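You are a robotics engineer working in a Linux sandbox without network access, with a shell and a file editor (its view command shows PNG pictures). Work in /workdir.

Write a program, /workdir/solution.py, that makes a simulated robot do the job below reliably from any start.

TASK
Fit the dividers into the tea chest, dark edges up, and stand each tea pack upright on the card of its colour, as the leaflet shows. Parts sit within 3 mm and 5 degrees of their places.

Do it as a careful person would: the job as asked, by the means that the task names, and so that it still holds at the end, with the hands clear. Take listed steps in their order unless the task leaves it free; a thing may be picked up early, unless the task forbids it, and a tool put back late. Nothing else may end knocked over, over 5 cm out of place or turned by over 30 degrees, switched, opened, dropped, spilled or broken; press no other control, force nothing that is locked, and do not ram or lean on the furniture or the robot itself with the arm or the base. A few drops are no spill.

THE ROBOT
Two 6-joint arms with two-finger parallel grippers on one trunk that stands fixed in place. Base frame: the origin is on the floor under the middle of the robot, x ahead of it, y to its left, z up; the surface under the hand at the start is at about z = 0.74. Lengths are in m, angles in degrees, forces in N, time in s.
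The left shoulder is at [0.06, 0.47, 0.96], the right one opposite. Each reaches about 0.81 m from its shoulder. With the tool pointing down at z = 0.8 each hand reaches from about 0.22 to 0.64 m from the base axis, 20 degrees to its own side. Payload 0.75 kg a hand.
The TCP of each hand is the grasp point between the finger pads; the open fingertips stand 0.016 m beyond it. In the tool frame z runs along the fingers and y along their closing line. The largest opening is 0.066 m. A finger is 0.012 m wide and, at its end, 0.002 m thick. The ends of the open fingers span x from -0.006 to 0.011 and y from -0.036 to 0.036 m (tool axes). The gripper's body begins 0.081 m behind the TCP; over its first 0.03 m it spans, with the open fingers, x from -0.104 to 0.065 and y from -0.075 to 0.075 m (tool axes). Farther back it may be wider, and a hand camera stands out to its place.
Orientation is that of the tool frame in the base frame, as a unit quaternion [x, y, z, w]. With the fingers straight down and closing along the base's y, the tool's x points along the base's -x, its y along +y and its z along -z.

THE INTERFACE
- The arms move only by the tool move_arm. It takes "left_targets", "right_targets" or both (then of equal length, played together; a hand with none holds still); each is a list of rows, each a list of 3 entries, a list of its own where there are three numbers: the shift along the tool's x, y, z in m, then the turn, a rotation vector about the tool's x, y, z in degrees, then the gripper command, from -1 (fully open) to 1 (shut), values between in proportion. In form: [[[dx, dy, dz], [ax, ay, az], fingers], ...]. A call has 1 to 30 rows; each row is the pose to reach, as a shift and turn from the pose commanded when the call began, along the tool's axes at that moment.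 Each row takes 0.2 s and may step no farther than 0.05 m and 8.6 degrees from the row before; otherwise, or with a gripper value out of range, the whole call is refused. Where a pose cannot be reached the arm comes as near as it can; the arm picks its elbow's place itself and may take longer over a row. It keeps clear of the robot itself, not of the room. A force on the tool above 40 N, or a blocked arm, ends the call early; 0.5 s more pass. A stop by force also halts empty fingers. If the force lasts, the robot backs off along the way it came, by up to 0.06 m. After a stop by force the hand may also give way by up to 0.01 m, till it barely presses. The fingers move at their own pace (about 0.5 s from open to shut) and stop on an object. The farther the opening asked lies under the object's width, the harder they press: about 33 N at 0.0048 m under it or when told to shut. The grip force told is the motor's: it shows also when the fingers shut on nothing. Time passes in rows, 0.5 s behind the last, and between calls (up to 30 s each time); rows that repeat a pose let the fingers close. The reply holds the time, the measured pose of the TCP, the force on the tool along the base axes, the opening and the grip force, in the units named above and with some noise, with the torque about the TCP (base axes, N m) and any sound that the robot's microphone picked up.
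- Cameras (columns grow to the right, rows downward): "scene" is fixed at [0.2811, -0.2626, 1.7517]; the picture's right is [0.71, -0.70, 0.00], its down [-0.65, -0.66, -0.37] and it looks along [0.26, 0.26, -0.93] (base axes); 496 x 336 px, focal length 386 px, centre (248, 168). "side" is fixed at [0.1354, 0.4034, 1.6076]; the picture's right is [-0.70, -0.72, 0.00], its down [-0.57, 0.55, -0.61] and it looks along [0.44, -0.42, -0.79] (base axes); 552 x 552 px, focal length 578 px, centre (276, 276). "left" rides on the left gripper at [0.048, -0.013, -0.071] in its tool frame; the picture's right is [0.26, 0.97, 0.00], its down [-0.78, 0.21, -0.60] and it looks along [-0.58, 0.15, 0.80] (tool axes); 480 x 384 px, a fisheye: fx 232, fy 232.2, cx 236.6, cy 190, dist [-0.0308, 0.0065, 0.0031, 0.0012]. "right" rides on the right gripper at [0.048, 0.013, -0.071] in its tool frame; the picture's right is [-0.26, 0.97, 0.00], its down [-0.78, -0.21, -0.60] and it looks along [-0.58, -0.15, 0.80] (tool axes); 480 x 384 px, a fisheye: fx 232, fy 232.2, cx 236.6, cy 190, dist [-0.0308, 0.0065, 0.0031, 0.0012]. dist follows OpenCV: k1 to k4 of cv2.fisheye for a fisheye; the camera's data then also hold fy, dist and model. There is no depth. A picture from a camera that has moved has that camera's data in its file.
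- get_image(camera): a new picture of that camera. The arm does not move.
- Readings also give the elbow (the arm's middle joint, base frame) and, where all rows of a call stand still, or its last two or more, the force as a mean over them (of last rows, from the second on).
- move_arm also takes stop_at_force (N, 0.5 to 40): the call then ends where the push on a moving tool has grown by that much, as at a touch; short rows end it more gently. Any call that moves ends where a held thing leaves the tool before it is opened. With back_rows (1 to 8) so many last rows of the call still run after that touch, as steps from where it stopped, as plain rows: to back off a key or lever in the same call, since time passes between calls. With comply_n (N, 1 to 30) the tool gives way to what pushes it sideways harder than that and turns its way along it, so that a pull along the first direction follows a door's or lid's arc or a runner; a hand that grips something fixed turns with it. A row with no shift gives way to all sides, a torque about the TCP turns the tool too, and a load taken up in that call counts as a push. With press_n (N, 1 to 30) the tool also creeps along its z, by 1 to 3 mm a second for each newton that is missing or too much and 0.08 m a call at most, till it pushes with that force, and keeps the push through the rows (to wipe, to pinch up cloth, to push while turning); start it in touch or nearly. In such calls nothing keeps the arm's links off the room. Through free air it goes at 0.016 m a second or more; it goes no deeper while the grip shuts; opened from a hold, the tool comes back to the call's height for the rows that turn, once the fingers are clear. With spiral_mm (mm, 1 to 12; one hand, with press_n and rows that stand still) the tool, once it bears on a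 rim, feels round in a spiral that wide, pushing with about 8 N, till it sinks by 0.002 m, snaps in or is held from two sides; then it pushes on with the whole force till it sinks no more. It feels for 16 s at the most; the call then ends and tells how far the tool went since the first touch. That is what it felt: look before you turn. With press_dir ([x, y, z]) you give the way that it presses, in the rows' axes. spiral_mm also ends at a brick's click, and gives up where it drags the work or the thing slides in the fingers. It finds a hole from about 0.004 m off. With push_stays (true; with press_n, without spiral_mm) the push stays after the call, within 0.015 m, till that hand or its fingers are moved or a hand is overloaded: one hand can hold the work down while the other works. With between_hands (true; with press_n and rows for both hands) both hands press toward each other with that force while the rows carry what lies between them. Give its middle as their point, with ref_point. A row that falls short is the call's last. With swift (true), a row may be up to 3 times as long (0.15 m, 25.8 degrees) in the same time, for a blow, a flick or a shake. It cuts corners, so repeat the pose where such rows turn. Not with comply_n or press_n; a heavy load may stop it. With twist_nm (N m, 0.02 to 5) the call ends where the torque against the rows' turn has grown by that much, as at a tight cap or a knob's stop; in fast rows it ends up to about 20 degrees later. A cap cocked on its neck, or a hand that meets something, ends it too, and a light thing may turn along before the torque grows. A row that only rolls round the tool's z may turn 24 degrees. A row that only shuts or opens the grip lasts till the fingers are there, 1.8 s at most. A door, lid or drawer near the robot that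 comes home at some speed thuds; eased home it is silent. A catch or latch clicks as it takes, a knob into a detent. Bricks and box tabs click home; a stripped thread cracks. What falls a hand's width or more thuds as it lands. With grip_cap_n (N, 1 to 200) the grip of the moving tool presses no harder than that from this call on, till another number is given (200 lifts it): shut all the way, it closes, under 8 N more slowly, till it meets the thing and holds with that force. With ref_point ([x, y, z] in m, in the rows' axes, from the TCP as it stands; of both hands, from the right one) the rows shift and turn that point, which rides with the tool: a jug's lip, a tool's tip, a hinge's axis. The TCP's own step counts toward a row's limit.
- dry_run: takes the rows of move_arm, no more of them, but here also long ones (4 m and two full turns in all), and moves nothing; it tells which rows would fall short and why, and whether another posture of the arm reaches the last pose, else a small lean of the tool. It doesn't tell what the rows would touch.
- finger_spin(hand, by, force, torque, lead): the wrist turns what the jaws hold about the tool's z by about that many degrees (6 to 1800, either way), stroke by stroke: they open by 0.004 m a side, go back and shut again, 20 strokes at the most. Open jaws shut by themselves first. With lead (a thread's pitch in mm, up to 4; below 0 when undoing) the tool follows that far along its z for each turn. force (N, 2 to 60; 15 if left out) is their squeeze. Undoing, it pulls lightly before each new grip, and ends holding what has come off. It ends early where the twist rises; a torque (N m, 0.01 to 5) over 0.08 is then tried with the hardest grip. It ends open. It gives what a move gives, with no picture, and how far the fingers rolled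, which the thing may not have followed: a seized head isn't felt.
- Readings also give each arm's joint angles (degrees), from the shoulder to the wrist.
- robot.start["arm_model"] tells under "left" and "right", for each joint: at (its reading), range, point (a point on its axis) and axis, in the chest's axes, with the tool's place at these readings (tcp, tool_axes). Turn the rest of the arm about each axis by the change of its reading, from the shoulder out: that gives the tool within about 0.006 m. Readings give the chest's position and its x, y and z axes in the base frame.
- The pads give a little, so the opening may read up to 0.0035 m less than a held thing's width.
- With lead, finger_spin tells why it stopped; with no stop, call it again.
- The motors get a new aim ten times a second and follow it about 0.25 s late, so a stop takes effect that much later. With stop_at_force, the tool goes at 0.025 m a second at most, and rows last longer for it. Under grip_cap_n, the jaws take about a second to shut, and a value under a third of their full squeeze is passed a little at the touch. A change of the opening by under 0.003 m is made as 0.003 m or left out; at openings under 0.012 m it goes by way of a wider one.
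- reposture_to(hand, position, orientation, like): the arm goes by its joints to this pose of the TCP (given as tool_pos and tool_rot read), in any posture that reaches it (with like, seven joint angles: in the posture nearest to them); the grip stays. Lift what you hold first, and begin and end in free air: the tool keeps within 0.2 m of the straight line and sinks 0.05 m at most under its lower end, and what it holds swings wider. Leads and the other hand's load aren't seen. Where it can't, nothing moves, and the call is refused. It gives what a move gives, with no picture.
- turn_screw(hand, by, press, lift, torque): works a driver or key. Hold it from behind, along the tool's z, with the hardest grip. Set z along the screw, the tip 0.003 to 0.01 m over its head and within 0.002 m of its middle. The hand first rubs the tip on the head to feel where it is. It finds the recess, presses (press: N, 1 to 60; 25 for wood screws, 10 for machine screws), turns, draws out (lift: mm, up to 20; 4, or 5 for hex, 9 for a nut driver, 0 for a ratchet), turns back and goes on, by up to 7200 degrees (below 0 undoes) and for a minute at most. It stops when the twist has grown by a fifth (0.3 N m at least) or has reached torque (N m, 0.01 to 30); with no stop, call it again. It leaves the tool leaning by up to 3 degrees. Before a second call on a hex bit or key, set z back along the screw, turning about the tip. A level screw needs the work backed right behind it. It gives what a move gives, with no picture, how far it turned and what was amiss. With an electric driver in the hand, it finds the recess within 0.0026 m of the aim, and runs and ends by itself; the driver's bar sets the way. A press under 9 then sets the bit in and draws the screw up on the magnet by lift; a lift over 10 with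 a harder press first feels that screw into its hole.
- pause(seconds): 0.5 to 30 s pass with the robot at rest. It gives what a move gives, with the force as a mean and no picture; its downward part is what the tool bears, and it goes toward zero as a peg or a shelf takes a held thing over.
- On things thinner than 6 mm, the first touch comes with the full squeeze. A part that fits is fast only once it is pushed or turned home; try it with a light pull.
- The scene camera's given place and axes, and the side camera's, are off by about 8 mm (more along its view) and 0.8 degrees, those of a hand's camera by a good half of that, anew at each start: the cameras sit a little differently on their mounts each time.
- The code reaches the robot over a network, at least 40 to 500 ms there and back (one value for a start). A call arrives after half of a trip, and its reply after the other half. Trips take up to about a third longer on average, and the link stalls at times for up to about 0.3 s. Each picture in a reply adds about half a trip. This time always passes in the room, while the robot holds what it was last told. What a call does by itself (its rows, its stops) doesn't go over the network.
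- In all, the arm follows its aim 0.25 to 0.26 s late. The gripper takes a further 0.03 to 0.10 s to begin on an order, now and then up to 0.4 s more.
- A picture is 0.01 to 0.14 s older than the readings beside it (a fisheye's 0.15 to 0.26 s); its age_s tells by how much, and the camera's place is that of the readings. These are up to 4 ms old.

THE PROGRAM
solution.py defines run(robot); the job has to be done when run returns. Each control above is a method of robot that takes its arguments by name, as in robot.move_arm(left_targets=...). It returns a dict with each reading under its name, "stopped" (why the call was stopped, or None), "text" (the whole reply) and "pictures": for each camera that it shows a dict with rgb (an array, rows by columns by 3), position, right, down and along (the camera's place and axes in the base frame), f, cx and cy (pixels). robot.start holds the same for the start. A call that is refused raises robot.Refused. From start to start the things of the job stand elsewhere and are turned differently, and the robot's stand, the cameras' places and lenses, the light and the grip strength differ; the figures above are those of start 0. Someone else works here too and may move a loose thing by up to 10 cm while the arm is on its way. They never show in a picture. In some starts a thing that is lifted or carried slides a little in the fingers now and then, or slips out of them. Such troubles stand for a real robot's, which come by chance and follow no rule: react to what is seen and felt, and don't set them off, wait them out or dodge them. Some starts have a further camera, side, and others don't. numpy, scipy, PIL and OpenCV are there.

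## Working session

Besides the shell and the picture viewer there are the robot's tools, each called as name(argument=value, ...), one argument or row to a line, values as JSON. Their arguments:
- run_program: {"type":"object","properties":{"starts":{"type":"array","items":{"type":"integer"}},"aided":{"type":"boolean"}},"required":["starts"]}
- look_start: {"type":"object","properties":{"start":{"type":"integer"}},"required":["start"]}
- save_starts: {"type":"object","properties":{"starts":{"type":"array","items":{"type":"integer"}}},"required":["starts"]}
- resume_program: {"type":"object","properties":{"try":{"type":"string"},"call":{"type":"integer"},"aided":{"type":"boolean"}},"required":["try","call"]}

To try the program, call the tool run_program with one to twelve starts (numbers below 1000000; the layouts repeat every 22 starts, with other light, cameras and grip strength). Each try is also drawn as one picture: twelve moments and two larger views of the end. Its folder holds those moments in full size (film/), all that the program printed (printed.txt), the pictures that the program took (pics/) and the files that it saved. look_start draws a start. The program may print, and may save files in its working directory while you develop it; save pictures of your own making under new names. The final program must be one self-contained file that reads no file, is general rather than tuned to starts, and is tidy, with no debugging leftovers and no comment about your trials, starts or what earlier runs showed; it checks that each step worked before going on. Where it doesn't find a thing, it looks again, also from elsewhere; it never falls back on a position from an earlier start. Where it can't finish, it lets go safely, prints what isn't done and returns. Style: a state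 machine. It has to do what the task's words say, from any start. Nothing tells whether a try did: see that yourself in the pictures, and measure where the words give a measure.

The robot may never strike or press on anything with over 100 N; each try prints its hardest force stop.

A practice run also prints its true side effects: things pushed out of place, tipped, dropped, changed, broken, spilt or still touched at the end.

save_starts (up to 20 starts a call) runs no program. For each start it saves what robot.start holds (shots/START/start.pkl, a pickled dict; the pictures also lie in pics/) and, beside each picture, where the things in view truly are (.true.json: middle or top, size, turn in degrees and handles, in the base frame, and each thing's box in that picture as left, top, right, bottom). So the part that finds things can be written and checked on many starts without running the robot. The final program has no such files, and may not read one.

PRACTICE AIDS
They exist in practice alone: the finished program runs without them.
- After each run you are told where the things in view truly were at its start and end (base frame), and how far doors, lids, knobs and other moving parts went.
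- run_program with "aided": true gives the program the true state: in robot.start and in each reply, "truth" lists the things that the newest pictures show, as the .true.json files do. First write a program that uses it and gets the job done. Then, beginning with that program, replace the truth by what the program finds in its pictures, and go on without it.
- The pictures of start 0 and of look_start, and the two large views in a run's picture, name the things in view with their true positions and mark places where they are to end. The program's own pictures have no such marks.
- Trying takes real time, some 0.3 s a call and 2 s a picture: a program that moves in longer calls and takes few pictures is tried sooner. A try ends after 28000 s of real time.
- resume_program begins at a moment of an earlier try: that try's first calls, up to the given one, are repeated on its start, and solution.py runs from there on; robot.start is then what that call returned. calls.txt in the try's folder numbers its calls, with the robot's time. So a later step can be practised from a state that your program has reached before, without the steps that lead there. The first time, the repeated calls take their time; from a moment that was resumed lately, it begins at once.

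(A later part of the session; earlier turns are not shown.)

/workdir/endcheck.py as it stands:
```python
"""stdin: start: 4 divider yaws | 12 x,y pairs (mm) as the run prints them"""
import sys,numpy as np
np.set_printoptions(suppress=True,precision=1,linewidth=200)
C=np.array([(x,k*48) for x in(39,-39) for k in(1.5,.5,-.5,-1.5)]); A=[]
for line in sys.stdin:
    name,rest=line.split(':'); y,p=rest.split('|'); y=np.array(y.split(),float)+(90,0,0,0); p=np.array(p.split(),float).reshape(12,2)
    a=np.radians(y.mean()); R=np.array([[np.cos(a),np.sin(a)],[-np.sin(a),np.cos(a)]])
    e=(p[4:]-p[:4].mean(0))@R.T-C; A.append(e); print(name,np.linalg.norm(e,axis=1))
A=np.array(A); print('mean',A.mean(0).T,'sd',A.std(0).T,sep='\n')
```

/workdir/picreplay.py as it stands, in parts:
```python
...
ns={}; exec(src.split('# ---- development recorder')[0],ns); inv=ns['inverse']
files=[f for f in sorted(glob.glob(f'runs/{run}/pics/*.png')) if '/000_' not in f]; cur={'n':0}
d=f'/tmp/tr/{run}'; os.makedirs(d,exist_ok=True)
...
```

run_program(
  starts=[148,149,150,151,152,153,154,155,156,157,158,159],
)

```text
start 148: the program ran to its end; ended at 714 s after 413 calls; force stops 0; side effects: none; picture: runs/059_start148/film.png
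truly, at the start (base frame, m): long divider middle [0.615, 0.227, 0.773], turned -91.0 degrees; short divider middle [0.435, 0.229, 0.773], turned -91.0 degrees; short divider middle [0.495, 0.228, 0.773], turned -91.0 degrees; short divider middle [0.555, 0.227, 0.773], turned -91.0 degrees; black tea pack middle [0.539, -0.444, 0.785], turned -90.0 degrees; blue tea pack middle [0.438, -0.279, 0.785], turned -94.0 degrees; green tea pack middle [0.641, -0.364, 0.785], turned -94.0 degrees; yellow tea pack middle [0.437, -0.443, 0.785], turned -91.0 degrees; red tea pack middle [0.54, -0.28, 0.785], turned -93.0 degrees; orange tea pack middle [0.642, -0.282, 0.785], turned -92.0 degrees; purple tea pack middle [0.437, -0.361, 0.785], turned -89.0 degrees; white tea pack middle [0.548, -0.347, 0.785], turned -102.0 degrees; tea chest middle [0.497, -0.067, 0.77], turned -91.0 degrees; divider holder middle [0.525, 0.228, 0.753], turned -91.0 degrees; divider tray middle [0.545, 0.227, 0.746], turned -91.0 degrees
truly, at the end (base frame, m): long divider middle [0.497, -0.064, 0.774], turned -107.0 degrees; short divider middle [0.511, -0.018, 0.774], turned -17.0 degrees; short divider middle [0.483, -0.11, 0.774], turned -17.0 degrees; short divider middle [0.497, -0.064, 0.774], turned -17.0 degrees; black tea pack middle [0.555, -0.006, 0.792], turned -107.0 degrees; blue tea pack middle [0.542, -0.052, 0.792], turned -107.0 degrees; green tea pack middle [0.527, -0.097, 0.792], turned -107.0 degrees; yellow tea pack middle [0.512, -0.144, 0.792], turned -108.0 degrees; red tea pack middle [0.482, 0.016, 0.792], turned -107.0 degrees; orange tea pack middle [0.467, -0.029, 0.792], turned -105.0 degrees; purple tea pack middle [0.452, -0.074, 0.792], turned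 -108.0 degrees; white tea pack middle [0.437, -0.121, 0.792], turned -108.0 degrees; cocoa drink box middle [0.189, -0.859, 0.757], turned 1.0 degrees; raisin box middle [0.314, -0.86, 0.75], turned -3.0 degrees; breakfast tray middle [0.45, 0.703, 0.749], turned -91.0 degrees; cheese pack middle [0.429, -0.861, 0.75], turned 0.0 degrees

start 149: the program ran to its end; ended at 690 s after 446 calls; force stops 0; side effects: none; picture: runs/059_start149/film.png
truly, at the start (base frame, m): long divider middle [0.698, 0.231, 0.773], turned -106.0 degrees; short divider middle [0.525, 0.281, 0.773], turned -106.0 degrees; short divider middle [0.583, 0.264, 0.773], turned -106.0 degrees; short divider middle [0.641, 0.248, 0.773], turned -106.0 degrees; black tea pack middle [0.46, -0.368, 0.785], turned -107.0 degrees; blue tea pack middle [0.413, -0.181, 0.785], turned -111.0 degrees; green tea pack middle [0.582, -0.322, 0.785], turned -111.0 degrees; yellow tea pack middle [0.363, -0.337, 0.785], turned -108.0 degrees; red tea pack middle [0.51, -0.212, 0.785], turned -110.0 degrees; orange tea pack middle [0.607, -0.244, 0.785], turned -109.0 degrees; purple tea pack middle [0.388, -0.259, 0.785], turned -106.0 degrees; white tea pack middle [0.479, -0.301, 0.785], turned 71.0 degrees; tea chest middle [0.527, 0.003, 0.77], turned -105.0 degrees; tea tray middle [0.485, -0.29, 0.746], turned -108.0 degrees; divider holder middle [0.612, 0.256, 0.753], turned -106.0 degrees; divider tray middle [0.631, 0.25, 0.746], turned -106.0 degrees
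truly, at the end (base frame, m): long divider middle [0.525, 0.004, 0.774], turned -87.0 degrees; short divider middle [0.523, 0.051, 0.774], turned 3.0 degrees; short divider middle [0.528, -0.045, 0.774], turned 3.0 degrees; short divider middle [0.525, 0.003, 0.774], turned 3.0 degrees; black tea pack middle [0.562, 0.077, 0.792], turned -87.0 degrees; blue tea pack middle [0.564, 0.029, 0.792], turned -87.0 degrees; green tea pack middle [0.567, -0.018, 0.792], turned -88.0 degrees; yellow tea pack middle [0.567, -0.067, 0.792], turned -88.0 degrees; red tea pack middle [0.483, 0.073, 0.792], turned -87.0 degrees; orange tea pack middle [0.485, 0.025, 0.792], turned -87.0 degrees; purple tea pack middle [0.487, -0.022, 0.792], turned -88.0 degrees; white tea pack middle [0.49, -0.07, 0.792], turned 93.0 degrees; raisin box middle [0.154, -0.721, 0.75], turned -17.0 degrees; cheese pack middle [0.265, -0.75, 0.75], turned -14.0 degrees; cocoa drink box middle [0.033, -0.689, 0.757], turned -13.0 degrees

start 150: the program ran to its end; ended at 664 s after 411 calls; force stops 0; side effects: none; picture: runs/059_start150/film.png
truly, at the start (base frame, m): long divider middle [0.609, 0.248, 0.773], turned -89.0 degrees; short divider middle [0.429, 0.243, 0.773], turned -89.0 degrees; short divider middle [0.489, 0.245, 0.773], turned -89.0 degrees; short divider middle [0.549, 0.247, 0.773], turned -89.0 degrees; black tea pack middle [0.552, -0.451, 0.785], turned -89.0 degrees; blue tea pack middle [0.449, -0.288, 0.785], turned -93.0 degrees; green tea pack middle [0.654, -0.369, 0.785], turned -93.0 degrees; yellow tea pack middle [0.45, -0.452, 0.785], turned -90.0 degrees; red tea pack middle [0.551, -0.287, 0.785], turned -92.0 degrees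; orange tea pack middle [0.653, -0.287, 0.785], turned -91.0 degrees; purple tea pack middle [0.45, -0.37, 0.785], turned -88.0 degrees; white tea pack middle [0.552, -0.369, 0.785], turned -87.0 degrees; divider holder middle [0.519, 0.246, 0.753], turned -89.0 degrees; tea chest middle [0.505, -0.074, 0.77], turned -90.0 degrees; divider tray middle [0.539, 0.246, 0.746], turned -89.0 degrees; tea tray middle [0.552, -0.369, 0.746], turned -90.0 degrees
truly, at the end (base frame, m): long divider middle [0.506, -0.057, 0.774], turned -108.0 degrees; short divider middle [0.521, -0.01, 0.774], turned -17.0 degrees; short divider middle [0.491, -0.102, 0.774], turned -18.0 degrees; short divider middle [0.506, -0.057, 0.774], turned -18.0 degrees; black tea pack middle [0.566, 0.0, 0.792], turned -108.0 degrees; blue tea pack middle [0.55, -0.046, 0.792], turned -107.0 degrees; green tea pack middle [0.535, -0.091, 0.792], turned -109.0 degrees; yellow tea pack middle [0.52, -0.137, 0.792], turned -107.0 degrees; red tea pack middle [0.49, 0.023, 0.792], turned -107.0 degrees; orange tea pack middle [0.476, -0.022, 0.792], turned -107.0 degrees; purple tea pack middle [0.461, -0.067, 0.792], turned -109.0 degrees; white tea pack middle [0.446, -0.112, 0.792], turned -109.0 degrees; cocoa drink box middle [0.209, -0.871, 0.757], turned 2.0 degrees; breakfast tray middle [0.446, 0.695, 0.749], turned -90.0 degrees; raisin box middle [0.334, -0.87, 0.75], turned -2.0 degrees

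start 151: the program ran to its end; ended at 785 s after 406 calls; force stops 0; side effects: none; picture: runs/059_start151/film.png
truly, at the start (base frame, m): long divider middle [0.66, 0.284, 0.773], turned -97.0 degrees; short divider middle [0.481, 0.306, 0.773], turned -97.0 degrees; short divider middle [0.541, 0.299, 0.773], turned -97.0 degrees; short divider middle [0.6, 0.291, 0.773], turned -97.0 degrees; black tea pack middle [0.537, -0.412, 0.785], turned -94.0 degrees; blue tea pack middle [0.45, -0.24, 0.785], turned -98.0 degrees; green tea pack middle [0.646, -0.339, 0.785], turned -98.0 degrees; yellow tea pack middle [0.436, -0.403, 0.785], turned -95.0 degrees; red tea pack middle [0.551, -0.248, 0.785], turned -97.0 degrees; orange tea pack middle [0.653, -0.257, 0.785], turned -96.0 degrees; purple tea pack middle [0.443, -0.321, 0.785], turned -93.0 degrees; white tea pack middle [0.544, -0.33, 0.785], turned -92.0 degrees; tea chest middle [0.524, -0.032, 0.77], turned -95.0 degrees; tea tray middle [0.544, -0.33, 0.746], turned -95.0 degrees; divider holder middle [0.571, 0.295, 0.753], turned -97.0 degrees; divider tray middle [0.591, 0.293, 0.746], turned -97.0 degrees
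truly, at the end (base frame, m): long divider middle [0.521, -0.024, 0.774], turned -92.0 degrees; short divider middle [0.523, 0.024, 0.774], turned -2.0 degrees; short divider middle [0.519, -0.071, 0.774], turned -2.0 degrees; short divider middle [0.521, -0.024, 0.774], turned -2.0 degrees; black tea pack middle [0.563, 0.047, 0.792], turned -91.0 degrees; blue tea pack middle [0.561, 0.0, 0.792], turned -92.0 degrees; green tea pack middle [0.56, -0.049, 0.792], turned -92.0 degrees; yellow tea pack middle [0.557, -0.097, 0.792], turned -92.0 degrees; red tea pack middle [0.484, 0.05, 0.792], turned -91.0 degrees; orange tea pack middle [0.483, 0.002, 0.792], turned -92.0 degrees; purple tea pack middle [0.481, -0.045, 0.792], turned -93.0 degrees; white tea pack middle [0.479, -0.094, 0.792], turned -92.0 degrees; cocoa drink box middle [0.158, -0.799, 0.757], turned -3.0 degrees; raisin box middle [0.283, -0.81, 0.75], turned -7.0 degrees; cheese pack middle [0.397, -0.819, 0.75], turned -4.0 degrees; breakfast tray middle [0.535, 0.74, 0.749], turned -95.0 degrees

start 152: the program ran to its end; ended at 771 s after 462 calls; force stops 0; side effects: none; picture: runs/059_start152/film.png
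truly, at the start (base frame, m): long divider middle [0.654, 0.265, 0.773], turned -94.0 degrees; short divider middle [0.474, 0.279, 0.773], turned -94.0 degrees; short divider middle [0.534, 0.274, 0.773], turned -94.0 degrees; short divider middle [0.594, 0.27, 0.773], turned -94.0 degrees; black tea pack middle [0.515, -0.41, 0.785], turned -95.0 degrees; blue tea pack middle [0.432, -0.236, 0.785], turned -99.0 degrees; green tea pack middle [0.626, -0.34, 0.785], turned -99.0 degrees; yellow tea pack middle [0.414, -0.399, 0.785], turned -96.0 degrees; red tea pack middle [0.533, -0.247, 0.785], turned -98.0 degrees; orange tea pack middle [0.635, -0.259, 0.785], turned -97.0 degrees; purple tea pack middle [0.423, -0.317, 0.785], turned -94.0 degrees; white tea pack middle [0.524, -0.329, 0.785], turned -93.0 degrees; cheese pack middle [0.364, -0.814, 0.75], turned -5.0 degrees; raisin box middle [0.249, -0.801, 0.75], turned -8.0 degrees; divider holder middle [0.564, 0.272, 0.753], turned -94.0 degrees; cocoa drink box middle [0.125, -0.787, 0.757], turned -4.0 degrees
truly, at the end (base frame, m): long divider middle [0.513, -0.026, 0.774], turned -91.0 degrees; short divider middle [0.514, 0.022, 0.774], turned -1.0 degrees; short divider middle [0.512, -0.074, 0.774], turned -2.0 degrees; short divider middle [0.513, -0.026, 0.774], turned -2.0 degrees; black tea pack middle [0.554, 0.045, 0.792], turned -91.0 degrees; blue tea pack middle [0.552, -0.004, 0.792], turned -92.0 degrees; green tea pack middle [0.551, -0.051, 0.792], turned -92.0 degrees; yellow tea pack middle [0.55, -0.099, 0.792], turned -92.0 degrees; red tea pack middle [0.476, 0.047, 0.792], turned -91.0 degrees; orange tea pack middle [0.475, -0.001, 0.792], turned -91.0 degrees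; purple tea pack middle [0.473, -0.048, 0.792], turned -92.0 degrees; white tea pack middle [0.473, -0.097, 0.792], turned -91.0 degrees; raisin box middle [0.249, -0.801, 0.75], turned -8.0 degrees; cocoa drink box middle [0.125, -0.787, 0.757], turned -4.0 degrees; cheese pack middle [0.364, -0.814, 0.75], turned -5.0 degrees; breakfast tray middle [0.545, 0.741, 0.749], turned -96.0 degrees
pick_part: the left arm stopped: stopped in row 6 (left hand): the held thing left the tool; the commanded pose is now the measured one

start 153: the program ran to its end; ended at 656 s after 408 calls; force stops 0; side effects: none; picture: runs/059_start153/film.png
truly, at the start (base frame, m): long divider middle [0.688, 0.26, 0.773], turned -99.0 degrees; short divider middle [0.51, 0.288, 0.773], turned -99.0 degrees; short divider middle [0.57, 0.278, 0.773], turned -99.0 degrees; short divider middle [0.629, 0.269, 0.773], turned -99.0 degrees; black tea pack middle [0.509, -0.36, 0.785], turned -99.0 degrees; blue tea pack middle [0.439, -0.18, 0.785], turned -103.0 degrees; green tea pack middle [0.625, -0.298, 0.785], turned -103.0 degrees; yellow tea pack middle [0.409, -0.342, 0.785], turned -100.0 degrees; red tea pack middle [0.539, -0.199, 0.785], turned -102.0 degrees; orange tea pack middle [0.639, -0.217, 0.785], turned -101.0 degrees; purple tea pack middle [0.424, -0.261, 0.785], turned -98.0 degrees; white tea pack middle [0.536, -0.267, 0.785], turned -85.0 degrees; tea chest middle [0.533, 0.019, 0.77], turned -100.0 degrees; tea tray middle [0.524, -0.28, 0.746], turned -100.0 degrees; divider holder middle [0.599, 0.274, 0.753], turned -99.0 degrees; divider tray middle [0.619, 0.271, 0.746], turned -99.0 degrees
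truly, at the end (base frame, m): long divider middle [0.531, 0.023, 0.774], turned -83.0 degrees; short divider middle [0.525, 0.07, 0.774], turned 8.0 degrees; short divider middle [0.538, -0.025, 0.774], turned 7.0 degrees; short divider middle [0.531, 0.022, 0.774], turned 8.0 degrees; black tea pack middle [0.561, 0.098, 0.792], turned -82.0 degrees; blue tea pack middle [0.566, 0.051, 0.792], turned -82.0 degrees; green tea pack middle [0.572, 0.004, 0.792], turned -82.0 degrees; yellow tea pack middle [0.579, -0.044, 0.792], turned -82.0 degrees; red tea pack middle [0.483, 0.088, 0.792], turned -82.0 degrees; orange tea pack middle [0.49, 0.041, 0.792], turned -82.0 degrees; purple tea pack middle [0.495, -0.007, 0.792], turned -83.0 degrees; white tea pack middle [0.502, -0.054, 0.792], turned -84.0 degrees; raisin box middle [0.218, -0.732, 0.75], turned -12.0 degrees; cocoa drink box middle [0.095, -0.709, 0.757], turned -8.0 degrees; cheese pack middle [0.331, -0.752, 0.75], turned -9.0 degrees

start 154: the program ran to its end; ended at 830 s after 469 calls; force stops 0; side effects: none; picture: runs/059_start154/film.png
truly, at the start (base frame, m): long divider middle [0.591, 0.281, 0.773], turned -82.0 degrees; short divider middle [0.413, 0.256, 0.773], turned -82.0 degrees; short divider middle [0.472, 0.265, 0.773], turned -82.0 degrees; short divider middle [0.531, 0.273, 0.773], turned -82.0 degrees; black tea pack middle [0.608, -0.383, 0.785], turned -82.0 degrees; blue tea pack middle [0.486, -0.233, 0.785], turned -86.0 degrees; green tea pack middle [0.699, -0.289, 0.785], turned -86.0 degrees; yellow tea pack middle [0.507, -0.396, 0.785], turned -83.0 degrees; red tea pack middle [0.587, -0.22, 0.785], turned -85.0 degrees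; orange tea pack middle [0.688, -0.207, 0.785], turned -84.0 degrees; purple tea pack middle [0.497, -0.315, 0.785], turned -81.0 degrees; white tea pack middle [0.618, -0.302, 0.785], turned -94.0 degrees; cocoa drink box middle [0.319, -0.841, 0.757], turned 9.0 degrees; raisin box middle [0.443, -0.825, 0.75], turned 5.0 degrees; cheese pack middle [0.557, -0.811, 0.75], turned 8.0 degrees; tea chest middle [0.516, -0.015, 0.77], turned -83.0 degrees
truly, at the end (base frame, m): long divider middle [0.519, -0.016, 0.774], turned -90.0 degrees; short divider middle [0.519, 0.032, 0.774], turned 0.0 degrees; short divider middle [0.519, -0.064, 0.774], turned 0.0 degrees; short divider middle [0.519, -0.016, 0.774], turned 0.0 degrees; black tea pack middle [0.558, 0.056, 0.792], turned -90.0 degrees; blue tea pack middle [0.559, 0.009, 0.792], turned -90.0 degrees; green tea pack middle [0.56, -0.04, 0.792], turned -90.0 degrees; yellow tea pack middle [0.557, -0.087, 0.792], turned -90.0 degrees; red tea pack middle [0.48, 0.056, 0.792], turned -90.0 degrees; orange tea pack middle [0.48, 0.008, 0.792], turned -90.0 degrees; purple tea pack middle [0.48, -0.039, 0.792], turned -89.0 degrees; white tea pack middle [0.48, -0.086, 0.792], turned -90.0 degrees; breakfast tray middle [0.364, 0.742, 0.749], turned -83.0 degrees; cocoa drink box middle [0.319, -0.841, 0.757], turned 9.0 degrees; raisin box middle [0.443, -0.825, 0.75], turned 5.0 degrees

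start 155: the program ran to its end; ended at 736 s after 437 calls; force stops 0; side effects: none; picture: runs/059_start155/film.png
truly, at the start (base frame, m): long divider middle [0.628, 0.297, 0.773], turned -92.0 degrees; short divider middle [0.448, 0.303, 0.773], turned -92.0 degrees; short divider middle [0.508, 0.301, 0.773], turned -92.0 degrees; short divider middle [0.568, 0.299, 0.773], turned -92.0 degrees; black tea pack middle [0.536, -0.372, 0.785], turned -91.0 degrees; blue tea pack middle [0.439, -0.205, 0.785], turned -95.0 degrees; green tea pack middle [0.64, -0.294, 0.785], turned -95.0 degrees; yellow tea pack middle [0.434, -0.369, 0.785], turned -92.0 degrees; red tea pack middle [0.541, -0.208, 0.785], turned -94.0 degrees; orange tea pack middle [0.643, -0.212, 0.785], turned -93.0 degrees; purple tea pack middle [0.437, -0.287, 0.785], turned -90.0 degrees; white tea pack middle [0.539, -0.29, 0.785], turned -89.0 degrees; tea tray middle [0.539, -0.29, 0.746], turned -92.0 degrees; tea chest middle [0.503, 0.006, 0.77], turned -92.0 degrees; divider holder middle [0.538, 0.3, 0.753], turned -92.0 degrees; divider tray middle [0.558, 0.299, 0.746], turned -92.0 degrees
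truly, at the end (base frame, m): long divider middle [0.501, 0.003, 0.774], turned -83.0 degrees; short divider middle [0.495, 0.051, 0.774], turned 7.0 degrees; short divider middle [0.507, -0.045, 0.774], turned 7.0 degrees; short divider middle [0.501, 0.003, 0.774], turned 7.0 degrees; black tea pack middle [0.531, 0.08, 0.792], turned -83.0 degrees; blue tea pack middle [0.537, 0.032, 0.792], turned -83.0 degrees; green tea pack middle [0.543, -0.016, 0.792], turned -83.0 degrees; yellow tea pack middle [0.548, -0.063, 0.792], turned -83.0 degrees; red tea pack middle [0.453, 0.071, 0.792], turned -83.0 degrees; orange tea pack middle [0.459, 0.021, 0.792], turned -82.0 degrees; purple tea pack middle [0.465, -0.025, 0.792], turned -83.0 degrees; white tea pack middle [0.471, -0.071, 0.792], turned -83.0 degrees; cocoa drink box middle [0.177, -0.779, 0.757], turned 0.0 degrees; raisin box middle [0.302, -0.783, 0.75], turned -4.0 degrees; cheese pack middle [0.417, -0.787, 0.75], turned -1.0 degrees; breakfast tray middle [0.473, 0.777, 0.749], turned -92.0 degrees

start 156: the program ran to its end; ended at 871 s after 482 calls; force stops 0; side effects: none; picture: runs/059_start156/film.png
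truly, at the start (base frame, m): long divider middle [0.647, 0.193, 0.773], turned -101.0 degrees; short divider middle [0.47, 0.227, 0.773], turned -101.0 degrees; short divider middle [0.529, 0.216, 0.773], turned -101.0 degrees; short divider middle [0.588, 0.204, 0.773], turned -101.0 degrees; black tea pack middle [0.478, -0.457, 0.785], turned -98.0 degrees; blue tea pack middle [0.404, -0.278, 0.785], turned -102.0 degrees; green tea pack middle [0.592, -0.392, 0.785], turned -102.0 degrees; yellow tea pack middle [0.377, -0.44, 0.785], turned -99.0 degrees; red tea pack middle [0.504, -0.295, 0.785], turned -101.0 degrees; orange tea pack middle [0.605, -0.311, 0.785], turned -100.0 degrees; purple tea pack middle [0.39, -0.359, 0.785], turned -97.0 degrees; white tea pack middle [0.503, -0.364, 0.785], turned 45.0 degrees; tea chest middle [0.494, -0.077, 0.77], turned -99.0 degrees; tea tray middle [0.491, -0.376, 0.746], turned -99.0 degrees; divider holder middle [0.558, 0.21, 0.753], turned -101.0 degrees
truly, at the end (base frame, m): long divider middle [0.495, -0.048, 0.774], turned -110.0 degrees; short divider middle [0.511, -0.003, 0.774], turned -20.0 degrees; short divider middle [0.479, -0.093, 0.774], turned -20.0 degrees; short divider middle [0.495, -0.048, 0.774], turned -20.0 degrees; black tea pack middle [0.555, 0.006, 0.792], turned -110.0 degrees; blue tea pack middle [0.541, -0.039, 0.792], turned -109.0 degrees; green tea pack middle [0.524, -0.084, 0.792], turned -110.0 degrees; yellow tea pack middle [0.507, -0.129, 0.792], turned -111.0 degrees; red tea pack middle [0.482, 0.032, 0.792], turned -109.0 degrees; orange tea pack middle [0.467, -0.014, 0.792], turned -109.0 degrees; purple tea pack middle [0.45, -0.057, 0.792], turned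 -108.0 degrees; white tea pack middle [0.433, -0.103, 0.792], turned 69.0 degrees; raisin box middle [0.193, -0.833, 0.75], turned -11.0 degrees; cocoa drink box middle [0.07, -0.813, 0.757], turned -7.0 degrees; cheese pack middle [0.307, -0.852, 0.75], turned -8.0 degrees; tea tray middle [0.491, -0.376, 0.746], turned -99.0 degrees

start 157: the program ran to its end; ended at 684 s after 428 calls; force stops 0; side effects: none; picture: runs/059_start157/film.png
truly, at the start (base frame, m): long divider middle [0.55, 0.304, 0.773], turned -76.0 degrees; short divider middle [0.375, 0.26, 0.773], turned -76.0 degrees; short divider middle [0.433, 0.275, 0.773], turned -76.0 degrees; short divider middle [0.492, 0.289, 0.773], turned -76.0 degrees; black tea pack middle [0.645, -0.385, 0.785], turned -76.0 degrees; blue tea pack middle [0.51, -0.248, 0.785], turned -80.0 degrees; green tea pack middle [0.727, -0.282, 0.785], turned -80.0 degrees; yellow tea pack middle [0.546, -0.408, 0.785], turned -77.0 degrees; red tea pack middle [0.609, -0.225, 0.785], turned -79.0 degrees; orange tea pack middle [0.708, -0.202, 0.785], turned -78.0 degrees; purple tea pack middle [0.528, -0.328, 0.785], turned -75.0 degrees; white tea pack middle [0.627, -0.305, 0.785], turned -74.0 degrees; cocoa drink box middle [0.402, -0.869, 0.757], turned 15.0 degrees; raisin box middle [0.524, -0.841, 0.75], turned 11.0 degrees; divider holder middle [0.463, 0.282, 0.753], turned -76.0 degrees; divider tray middle [0.482, 0.287, 0.746], turned -76.0 degrees
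truly, at the end (base frame, m): long divider middle [0.518, -0.026, 0.774], turned -93.0 degrees; short divider middle [0.521, 0.021, 0.774], turned -3.0 degrees; short divider middle [0.515, -0.075, 0.774], turned -3.0 degrees; short divider middle [0.518, -0.027, 0.774], turned -3.0 degrees; black tea pack middle [0.561, 0.044, 0.792], turned -93.0 degrees; blue tea pack middle [0.558, -0.005, 0.792], turned -93.0 degrees; green tea pack middle [0.557, -0.052, 0.792], turned -93.0 degrees; yellow tea pack middle [0.553, -0.1, 0.792], turned -94.0 degrees; red tea pack middle [0.483, 0.047, 0.792], turned -92.0 degrees; orange tea pack middle [0.48, -0.001, 0.792], turned -92.0 degrees; purple tea pack middle [0.477, -0.048, 0.792], turned -93.0 degrees; white tea pack middle [0.475, -0.096, 0.792], turned -94.0 degrees; breakfast tray middle [0.293, 0.711, 0.749], turned -77.0 degrees

start 158: the program ran to its end; ended at 722 s after 441 calls; force stops 0; side effects: none; picture: runs/059_start158/film.png
truly, at the start (base frame, m): long divider middle [0.58, 0.294, 0.773], turned -78.0 degrees; short divider middle [0.403, 0.258, 0.773], turned -78.0 degrees; short divider middle [0.462, 0.27, 0.773], turned -78.0 degrees; short divider middle [0.521, 0.282, 0.773], turned -78.0 degrees; black tea pack middle [0.628, -0.374, 0.785], turned -80.0 degrees; blue tea pack middle [0.501, -0.229, 0.785], turned -84.0 degrees; green tea pack middle [0.715, -0.277, 0.785], turned -84.0 degrees; yellow tea pack middle [0.528, -0.391, 0.785], turned -81.0 degrees; red tea pack middle [0.601, -0.213, 0.785], turned -83.0 degrees; orange tea pack middle [0.702, -0.196, 0.785], turned -82.0 degrees; purple tea pack middle [0.514, -0.31, 0.785], turned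 -79.0 degrees; white tea pack middle [0.615, -0.293, 0.785], turned -78.0 degrees; divider holder middle [0.492, 0.276, 0.753], turned -78.0 degrees; divider tray middle [0.511, 0.28, 0.746], turned -78.0 degrees; tea chest middle [0.522, -0.01, 0.77], turned -81.0 degrees
truly, at the end (base frame, m): long divider middle [0.517, -0.016, 0.774], turned -87.0 degrees; short divider middle [0.515, 0.032, 0.774], turned 3.0 degrees; short divider middle [0.52, -0.064, 0.774], turned 3.0 degrees; short divider middle [0.518, -0.016, 0.774], turned 3.0 degrees; black tea pack middle [0.552, 0.057, 0.792], turned -87.0 degrees; blue tea pack middle [0.556, 0.012, 0.792], turned -87.0 degrees; green tea pack middle [0.559, -0.038, 0.792], turned -87.0 degrees; yellow tea pack middle [0.559, -0.086, 0.792], turned -87.0 degrees; red tea pack middle [0.474, 0.054, 0.792], turned -87.0 degrees; orange tea pack middle [0.477, 0.006, 0.792], turned -87.0 degrees; purple tea pack middle [0.479, -0.041, 0.792], turned -87.0 degrees; white tea pack middle [0.482, -0.089, 0.792], turned -87.0 degrees; breakfast tray middle [0.34, 0.74, 0.749], turned -81.0 degrees; cocoa drink box middle [0.357, -0.844, 0.757], turned 11.0 degrees; raisin box middle [0.48, -0.823, 0.75], turned 7.0 degrees

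start 159: the program ran to its end; ended at 868 s after 534 calls; force stops 0; side effects: none; picture: runs/059_start159/film.png
truly, at the start (base frame, m): long divider middle [0.648, 0.236, 0.773], turned -96.0 degrees; short divider middle [0.469, 0.255, 0.773], turned -96.0 degrees; short divider middle [0.529, 0.248, 0.773], turned -96.0 degrees; short divider middle [0.588, 0.242, 0.773], turned -96.0 degrees; black tea pack middle [0.507, -0.425, 0.785], turned -95.0 degrees; blue tea pack middle [0.423, -0.251, 0.785], turned -99.0 degrees; green tea pack middle [0.617, -0.354, 0.785], turned -99.0 degrees; yellow tea pack middle [0.406, -0.414, 0.785], turned -96.0 degrees; red tea pack middle [0.524, -0.262, 0.785], turned -98.0 degrees; orange tea pack middle [0.626, -0.273, 0.785], turned -97.0 degrees; purple tea pack middle [0.414, -0.333, 0.785], turned -94.0 degrees; white tea pack middle [0.516, -0.344, 0.785], turned -93.0 degrees; tea chest middle [0.502, -0.045, 0.77], turned -96.0 degrees; tea tray middle [0.516, -0.344, 0.746], turned -96.0 degrees; divider holder middle [0.559, 0.245, 0.753], turned -96.0 degrees; divider tray middle [0.579, 0.243, 0.746], turned -96.0 degrees
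truly, at the end (base frame, m): long divider middle [0.502, -0.039, 0.774], turned -97.0 degrees; short divider middle [0.508, 0.008, 0.774], turned -7.0 degrees; short divider middle [0.496, -0.087, 0.774], turned -7.0 degrees; short divider middle [0.502, -0.04, 0.774], turned -7.0 degrees; black tea pack middle [0.549, 0.028, 0.792], turned -97.0 degrees; blue tea pack middle [0.545, -0.021, 0.792], turned -97.0 degrees; green tea pack middle [0.538, -0.068, 0.792], turned -97.0 degrees; yellow tea pack middle [0.533, -0.116, 0.792], turned -97.0 degrees; red tea pack middle [0.473, 0.037, 0.792], turned -97.0 degrees; orange tea pack middle [0.466, -0.011, 0.792], turned -97.0 degrees; purple tea pack middle [0.46, -0.058, 0.792], turned -97.0 degrees; white tea pack middle [0.455, -0.105, 0.792], turned -97.0 degrees; raisin box middle [0.244, -0.817, 0.75], turned -8.0 degrees; cocoa drink box middle [0.12, -0.804, 0.757], turned -4.0 degrees; cheese pack middle [0.358, -0.83, 0.75], turned -5.0 degrees; breakfast tray middle [0.53, 0.726, 0.749], turned -96.0 degrees
pick_part: the right arm stopped: stopped in row 10 (right hand): the held thing left the tool; the commanded pose is now the measured one
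```

```bash
cd /workdir && python3 endcheck.py <<'EOF'
148: -107 -17 -17 -17 | 497 -64 511 -18 483 -110 497 -64 555 -6 542 -52 527 -97 512 -144 482 16 467 -29 452 -74 437 -121
149: -87 3 3 3 | 525 4 523 51 528 -45 525 3 562 77 564 29 567 -18 567 -67 483 73 485 25 487 -22 490 -70
150: -108 -17 -18 -18 | 506 -57 521 -10 491 -102 506 -57 566 0 550 -46 535 -91 520 -137 490 23 476 -22 461 -67 446 -112
151: -92 -2 -2 -2 | 521 -24 523 24 519 -71 521 -24 563 47 561 0 560 -49 557 -97 484 50 483 2 481 -45 479 -94
152: -91 -1 -2 -2 | 513 -26 514 22 512 -74 513 -26 554 45 552 -4 551 -51 550 -99 476 47 475 -1 473 -48 473 -97
153: -83 8 7 8 | 531 23 525 70 538 -25 531 22 561 98 566 51 572 4 579 -44 483 88 490 41 495 -7 502 -54
154: -90 0 0 0 | 519 -16 519 32 519 -64 519 -16 558 56 559 9 560 -40 557 -87 480 56 480 8 480 -39 480 -86
155: -83 7 7 7 | 501 3 495 51 507 -45 501 3 531 80 537 32 543 -16 548 -63 453 71 459 21 465 -25 471 -71
156: -110 -20 -20 -20 | 495 -48 511 -3 479 -93 495 -48 555 6 541 -39 524 -84 507 -129 482 32 467 -14 450 -57 433 -103
157: -93 -3 -3 -3 | 518 -26 521 21 515 -75 518 -27 561 44 558 -5 557 -52 553 -100 483 47 480 -1 477 -48 475 -96
158: -87 3 3 3 | 517 -16 515 32 520 -64 518 -16 552 57 556 12 559 -38 559 -86 474 54 477 6 479 -41 482 -89
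159: -97 -7 -7 -7 | 502 -39 508 8 496 -87 502 -40 549 28 545 -21 538 -68 533 -116 473 37 466 -11 460 -58 455 -105
EOF
ls runs/059_start152/film; cat runs/059_start1*/printed.txt
```

```text
148 [0.6 0.8 1.4 1.3 1.3 0.7 1.7 1.7]
149 [1.6 1.1 1.7 1.  0.5 0.2 0.9 0.7]
150 [0.9 0.7 0.9 1.2 1.3 0.3 0.7 1.5]
151 [0.5 1.1 0.9 0.5 0.7 0.4 1.4 0.6]
152 [0.1 1.1 0.4 0.1 0.1 0.4 1.  0.9]
153 [1.1 0.9 1.1 0.4 0.8 0.6 0.9 0. ]
154 [0.  1.4 2.  1.4 0.  0.  1.  2. ]
155 [0.8 0.5 0.4 0.9 1.4 1.1 0.6 2.2]
156 [1.3 1.2 0.6 0.  1.4 1.9 0.3 1. ]
157 [0.9 0.3 1.5 0.7 0.3 0.4 1.  0.7]
158 [1.2 2.2 1.3 1.2 0.8 0.3 1.3 1. ]
159 [0.9 1.5 0.2 1.1 1.  0.2 0.7 1.3]
mean
[[ 0.1  0.4  0.4 -0.5 -0.   0.1 -0.5 -0.3]
 [ 0.   0.2  0.3  0.1 -0.1 -0.2  0.7  0.7]]
sd
[[0.7 0.7 1.  0.6 0.6 0.4 0.3 0.7]
 [0.6 0.8 0.4 0.4 0.7 0.6 0.5 0.8]]
00_0s.png
01_23s.png
02_65s.png
03_90s.png
04_135s.png
05_172s.png
06_248s.png
07_310s.png
08_433s.png
09_536s.png
10_700s.png
11_771s.png
pick_part: the left arm stopped: stopped in row 6 (left hand): the held thing left the tool; the commanded pose is now the measured one
pick_part: the right arm stopped: stopped in row 10 (right hand): the held thing left the tool; the commanded pose is now the measured one
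```

View /workdir/runs/059_start152/film.png

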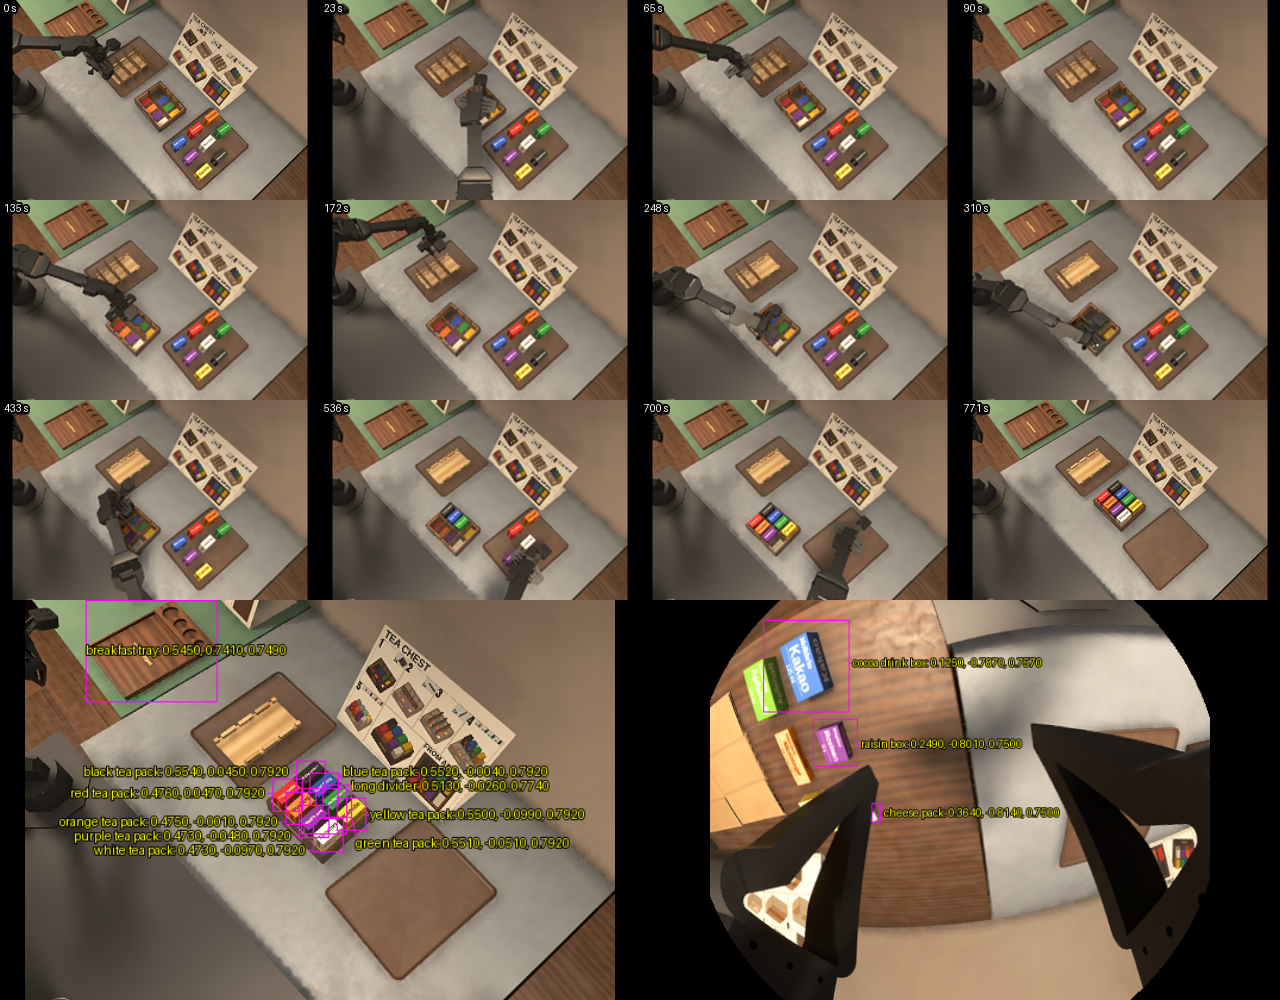

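```bash
cd /workdir && ls runs/059_start152/pics | head -8; ls runs/059_start152/pics | wc -l; cat > fin.py <<'EOF'
"""fin.py NNN: last divider check (left camera) and last hand picture of each try"""
import sys,glob,re,cv2,numpy as np
A=[];B=[]
for d in sorted(glob.glob(f'runs/{sys.argv[1]}_*')):
    P=sorted(glob.glob(d+'/pics/*.png'))
    hands=[p for p in P if 'left' in p or 'right' in p]
    # longest run of right pictures = packs; the left picture before it
    kinds=''.join('r' if 'right' in p else 'l' for p in hands)
    m=max(re.finditer('r+',kinds),key=lambda m:len(m[0]))
    def tile(p):
        im=cv2.imread(p); im=cv2.convertScaleAbs(im,alpha=1.25); cv2.putText(im,d[-3:]+' '+p.split('/')[-1][:3],(5,20),0,0.6,(0,255,255),2); return im
    k=m.start()-1
    cand=[hands[k],hands[k-4]]
    def cool(p):
        h=cv2.cvtColor(cv2.imread(p),cv2.COLOR_BGR2HSV)[100:330,140:340]; return ((h[...,0]>50)&(h[...,0]<150)&(h[...,1]>90)).mean()
    A.append(tile(max(cand,key=cool))); B.append(tile(hands[-1]))
def m(T,f):
    while len(T)%4: T.append(np.zeros_like(T[0]))
    T=[cv2.resize(t,(480,384)) for t in T]
    cv2.imwrite(f,np.vstack([np.hstack(T[i:i+4]) for i in range(0,len(T),4)]))
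m(A,'v/a.png'); m(B,'v/b.png')
EOF
python3 fin.py 059
```

```text
000_left.json
000_left.png
000_right.json
000_right.png
000_scene.json
000_scene.png
000_side.json
000_side.png
292
```

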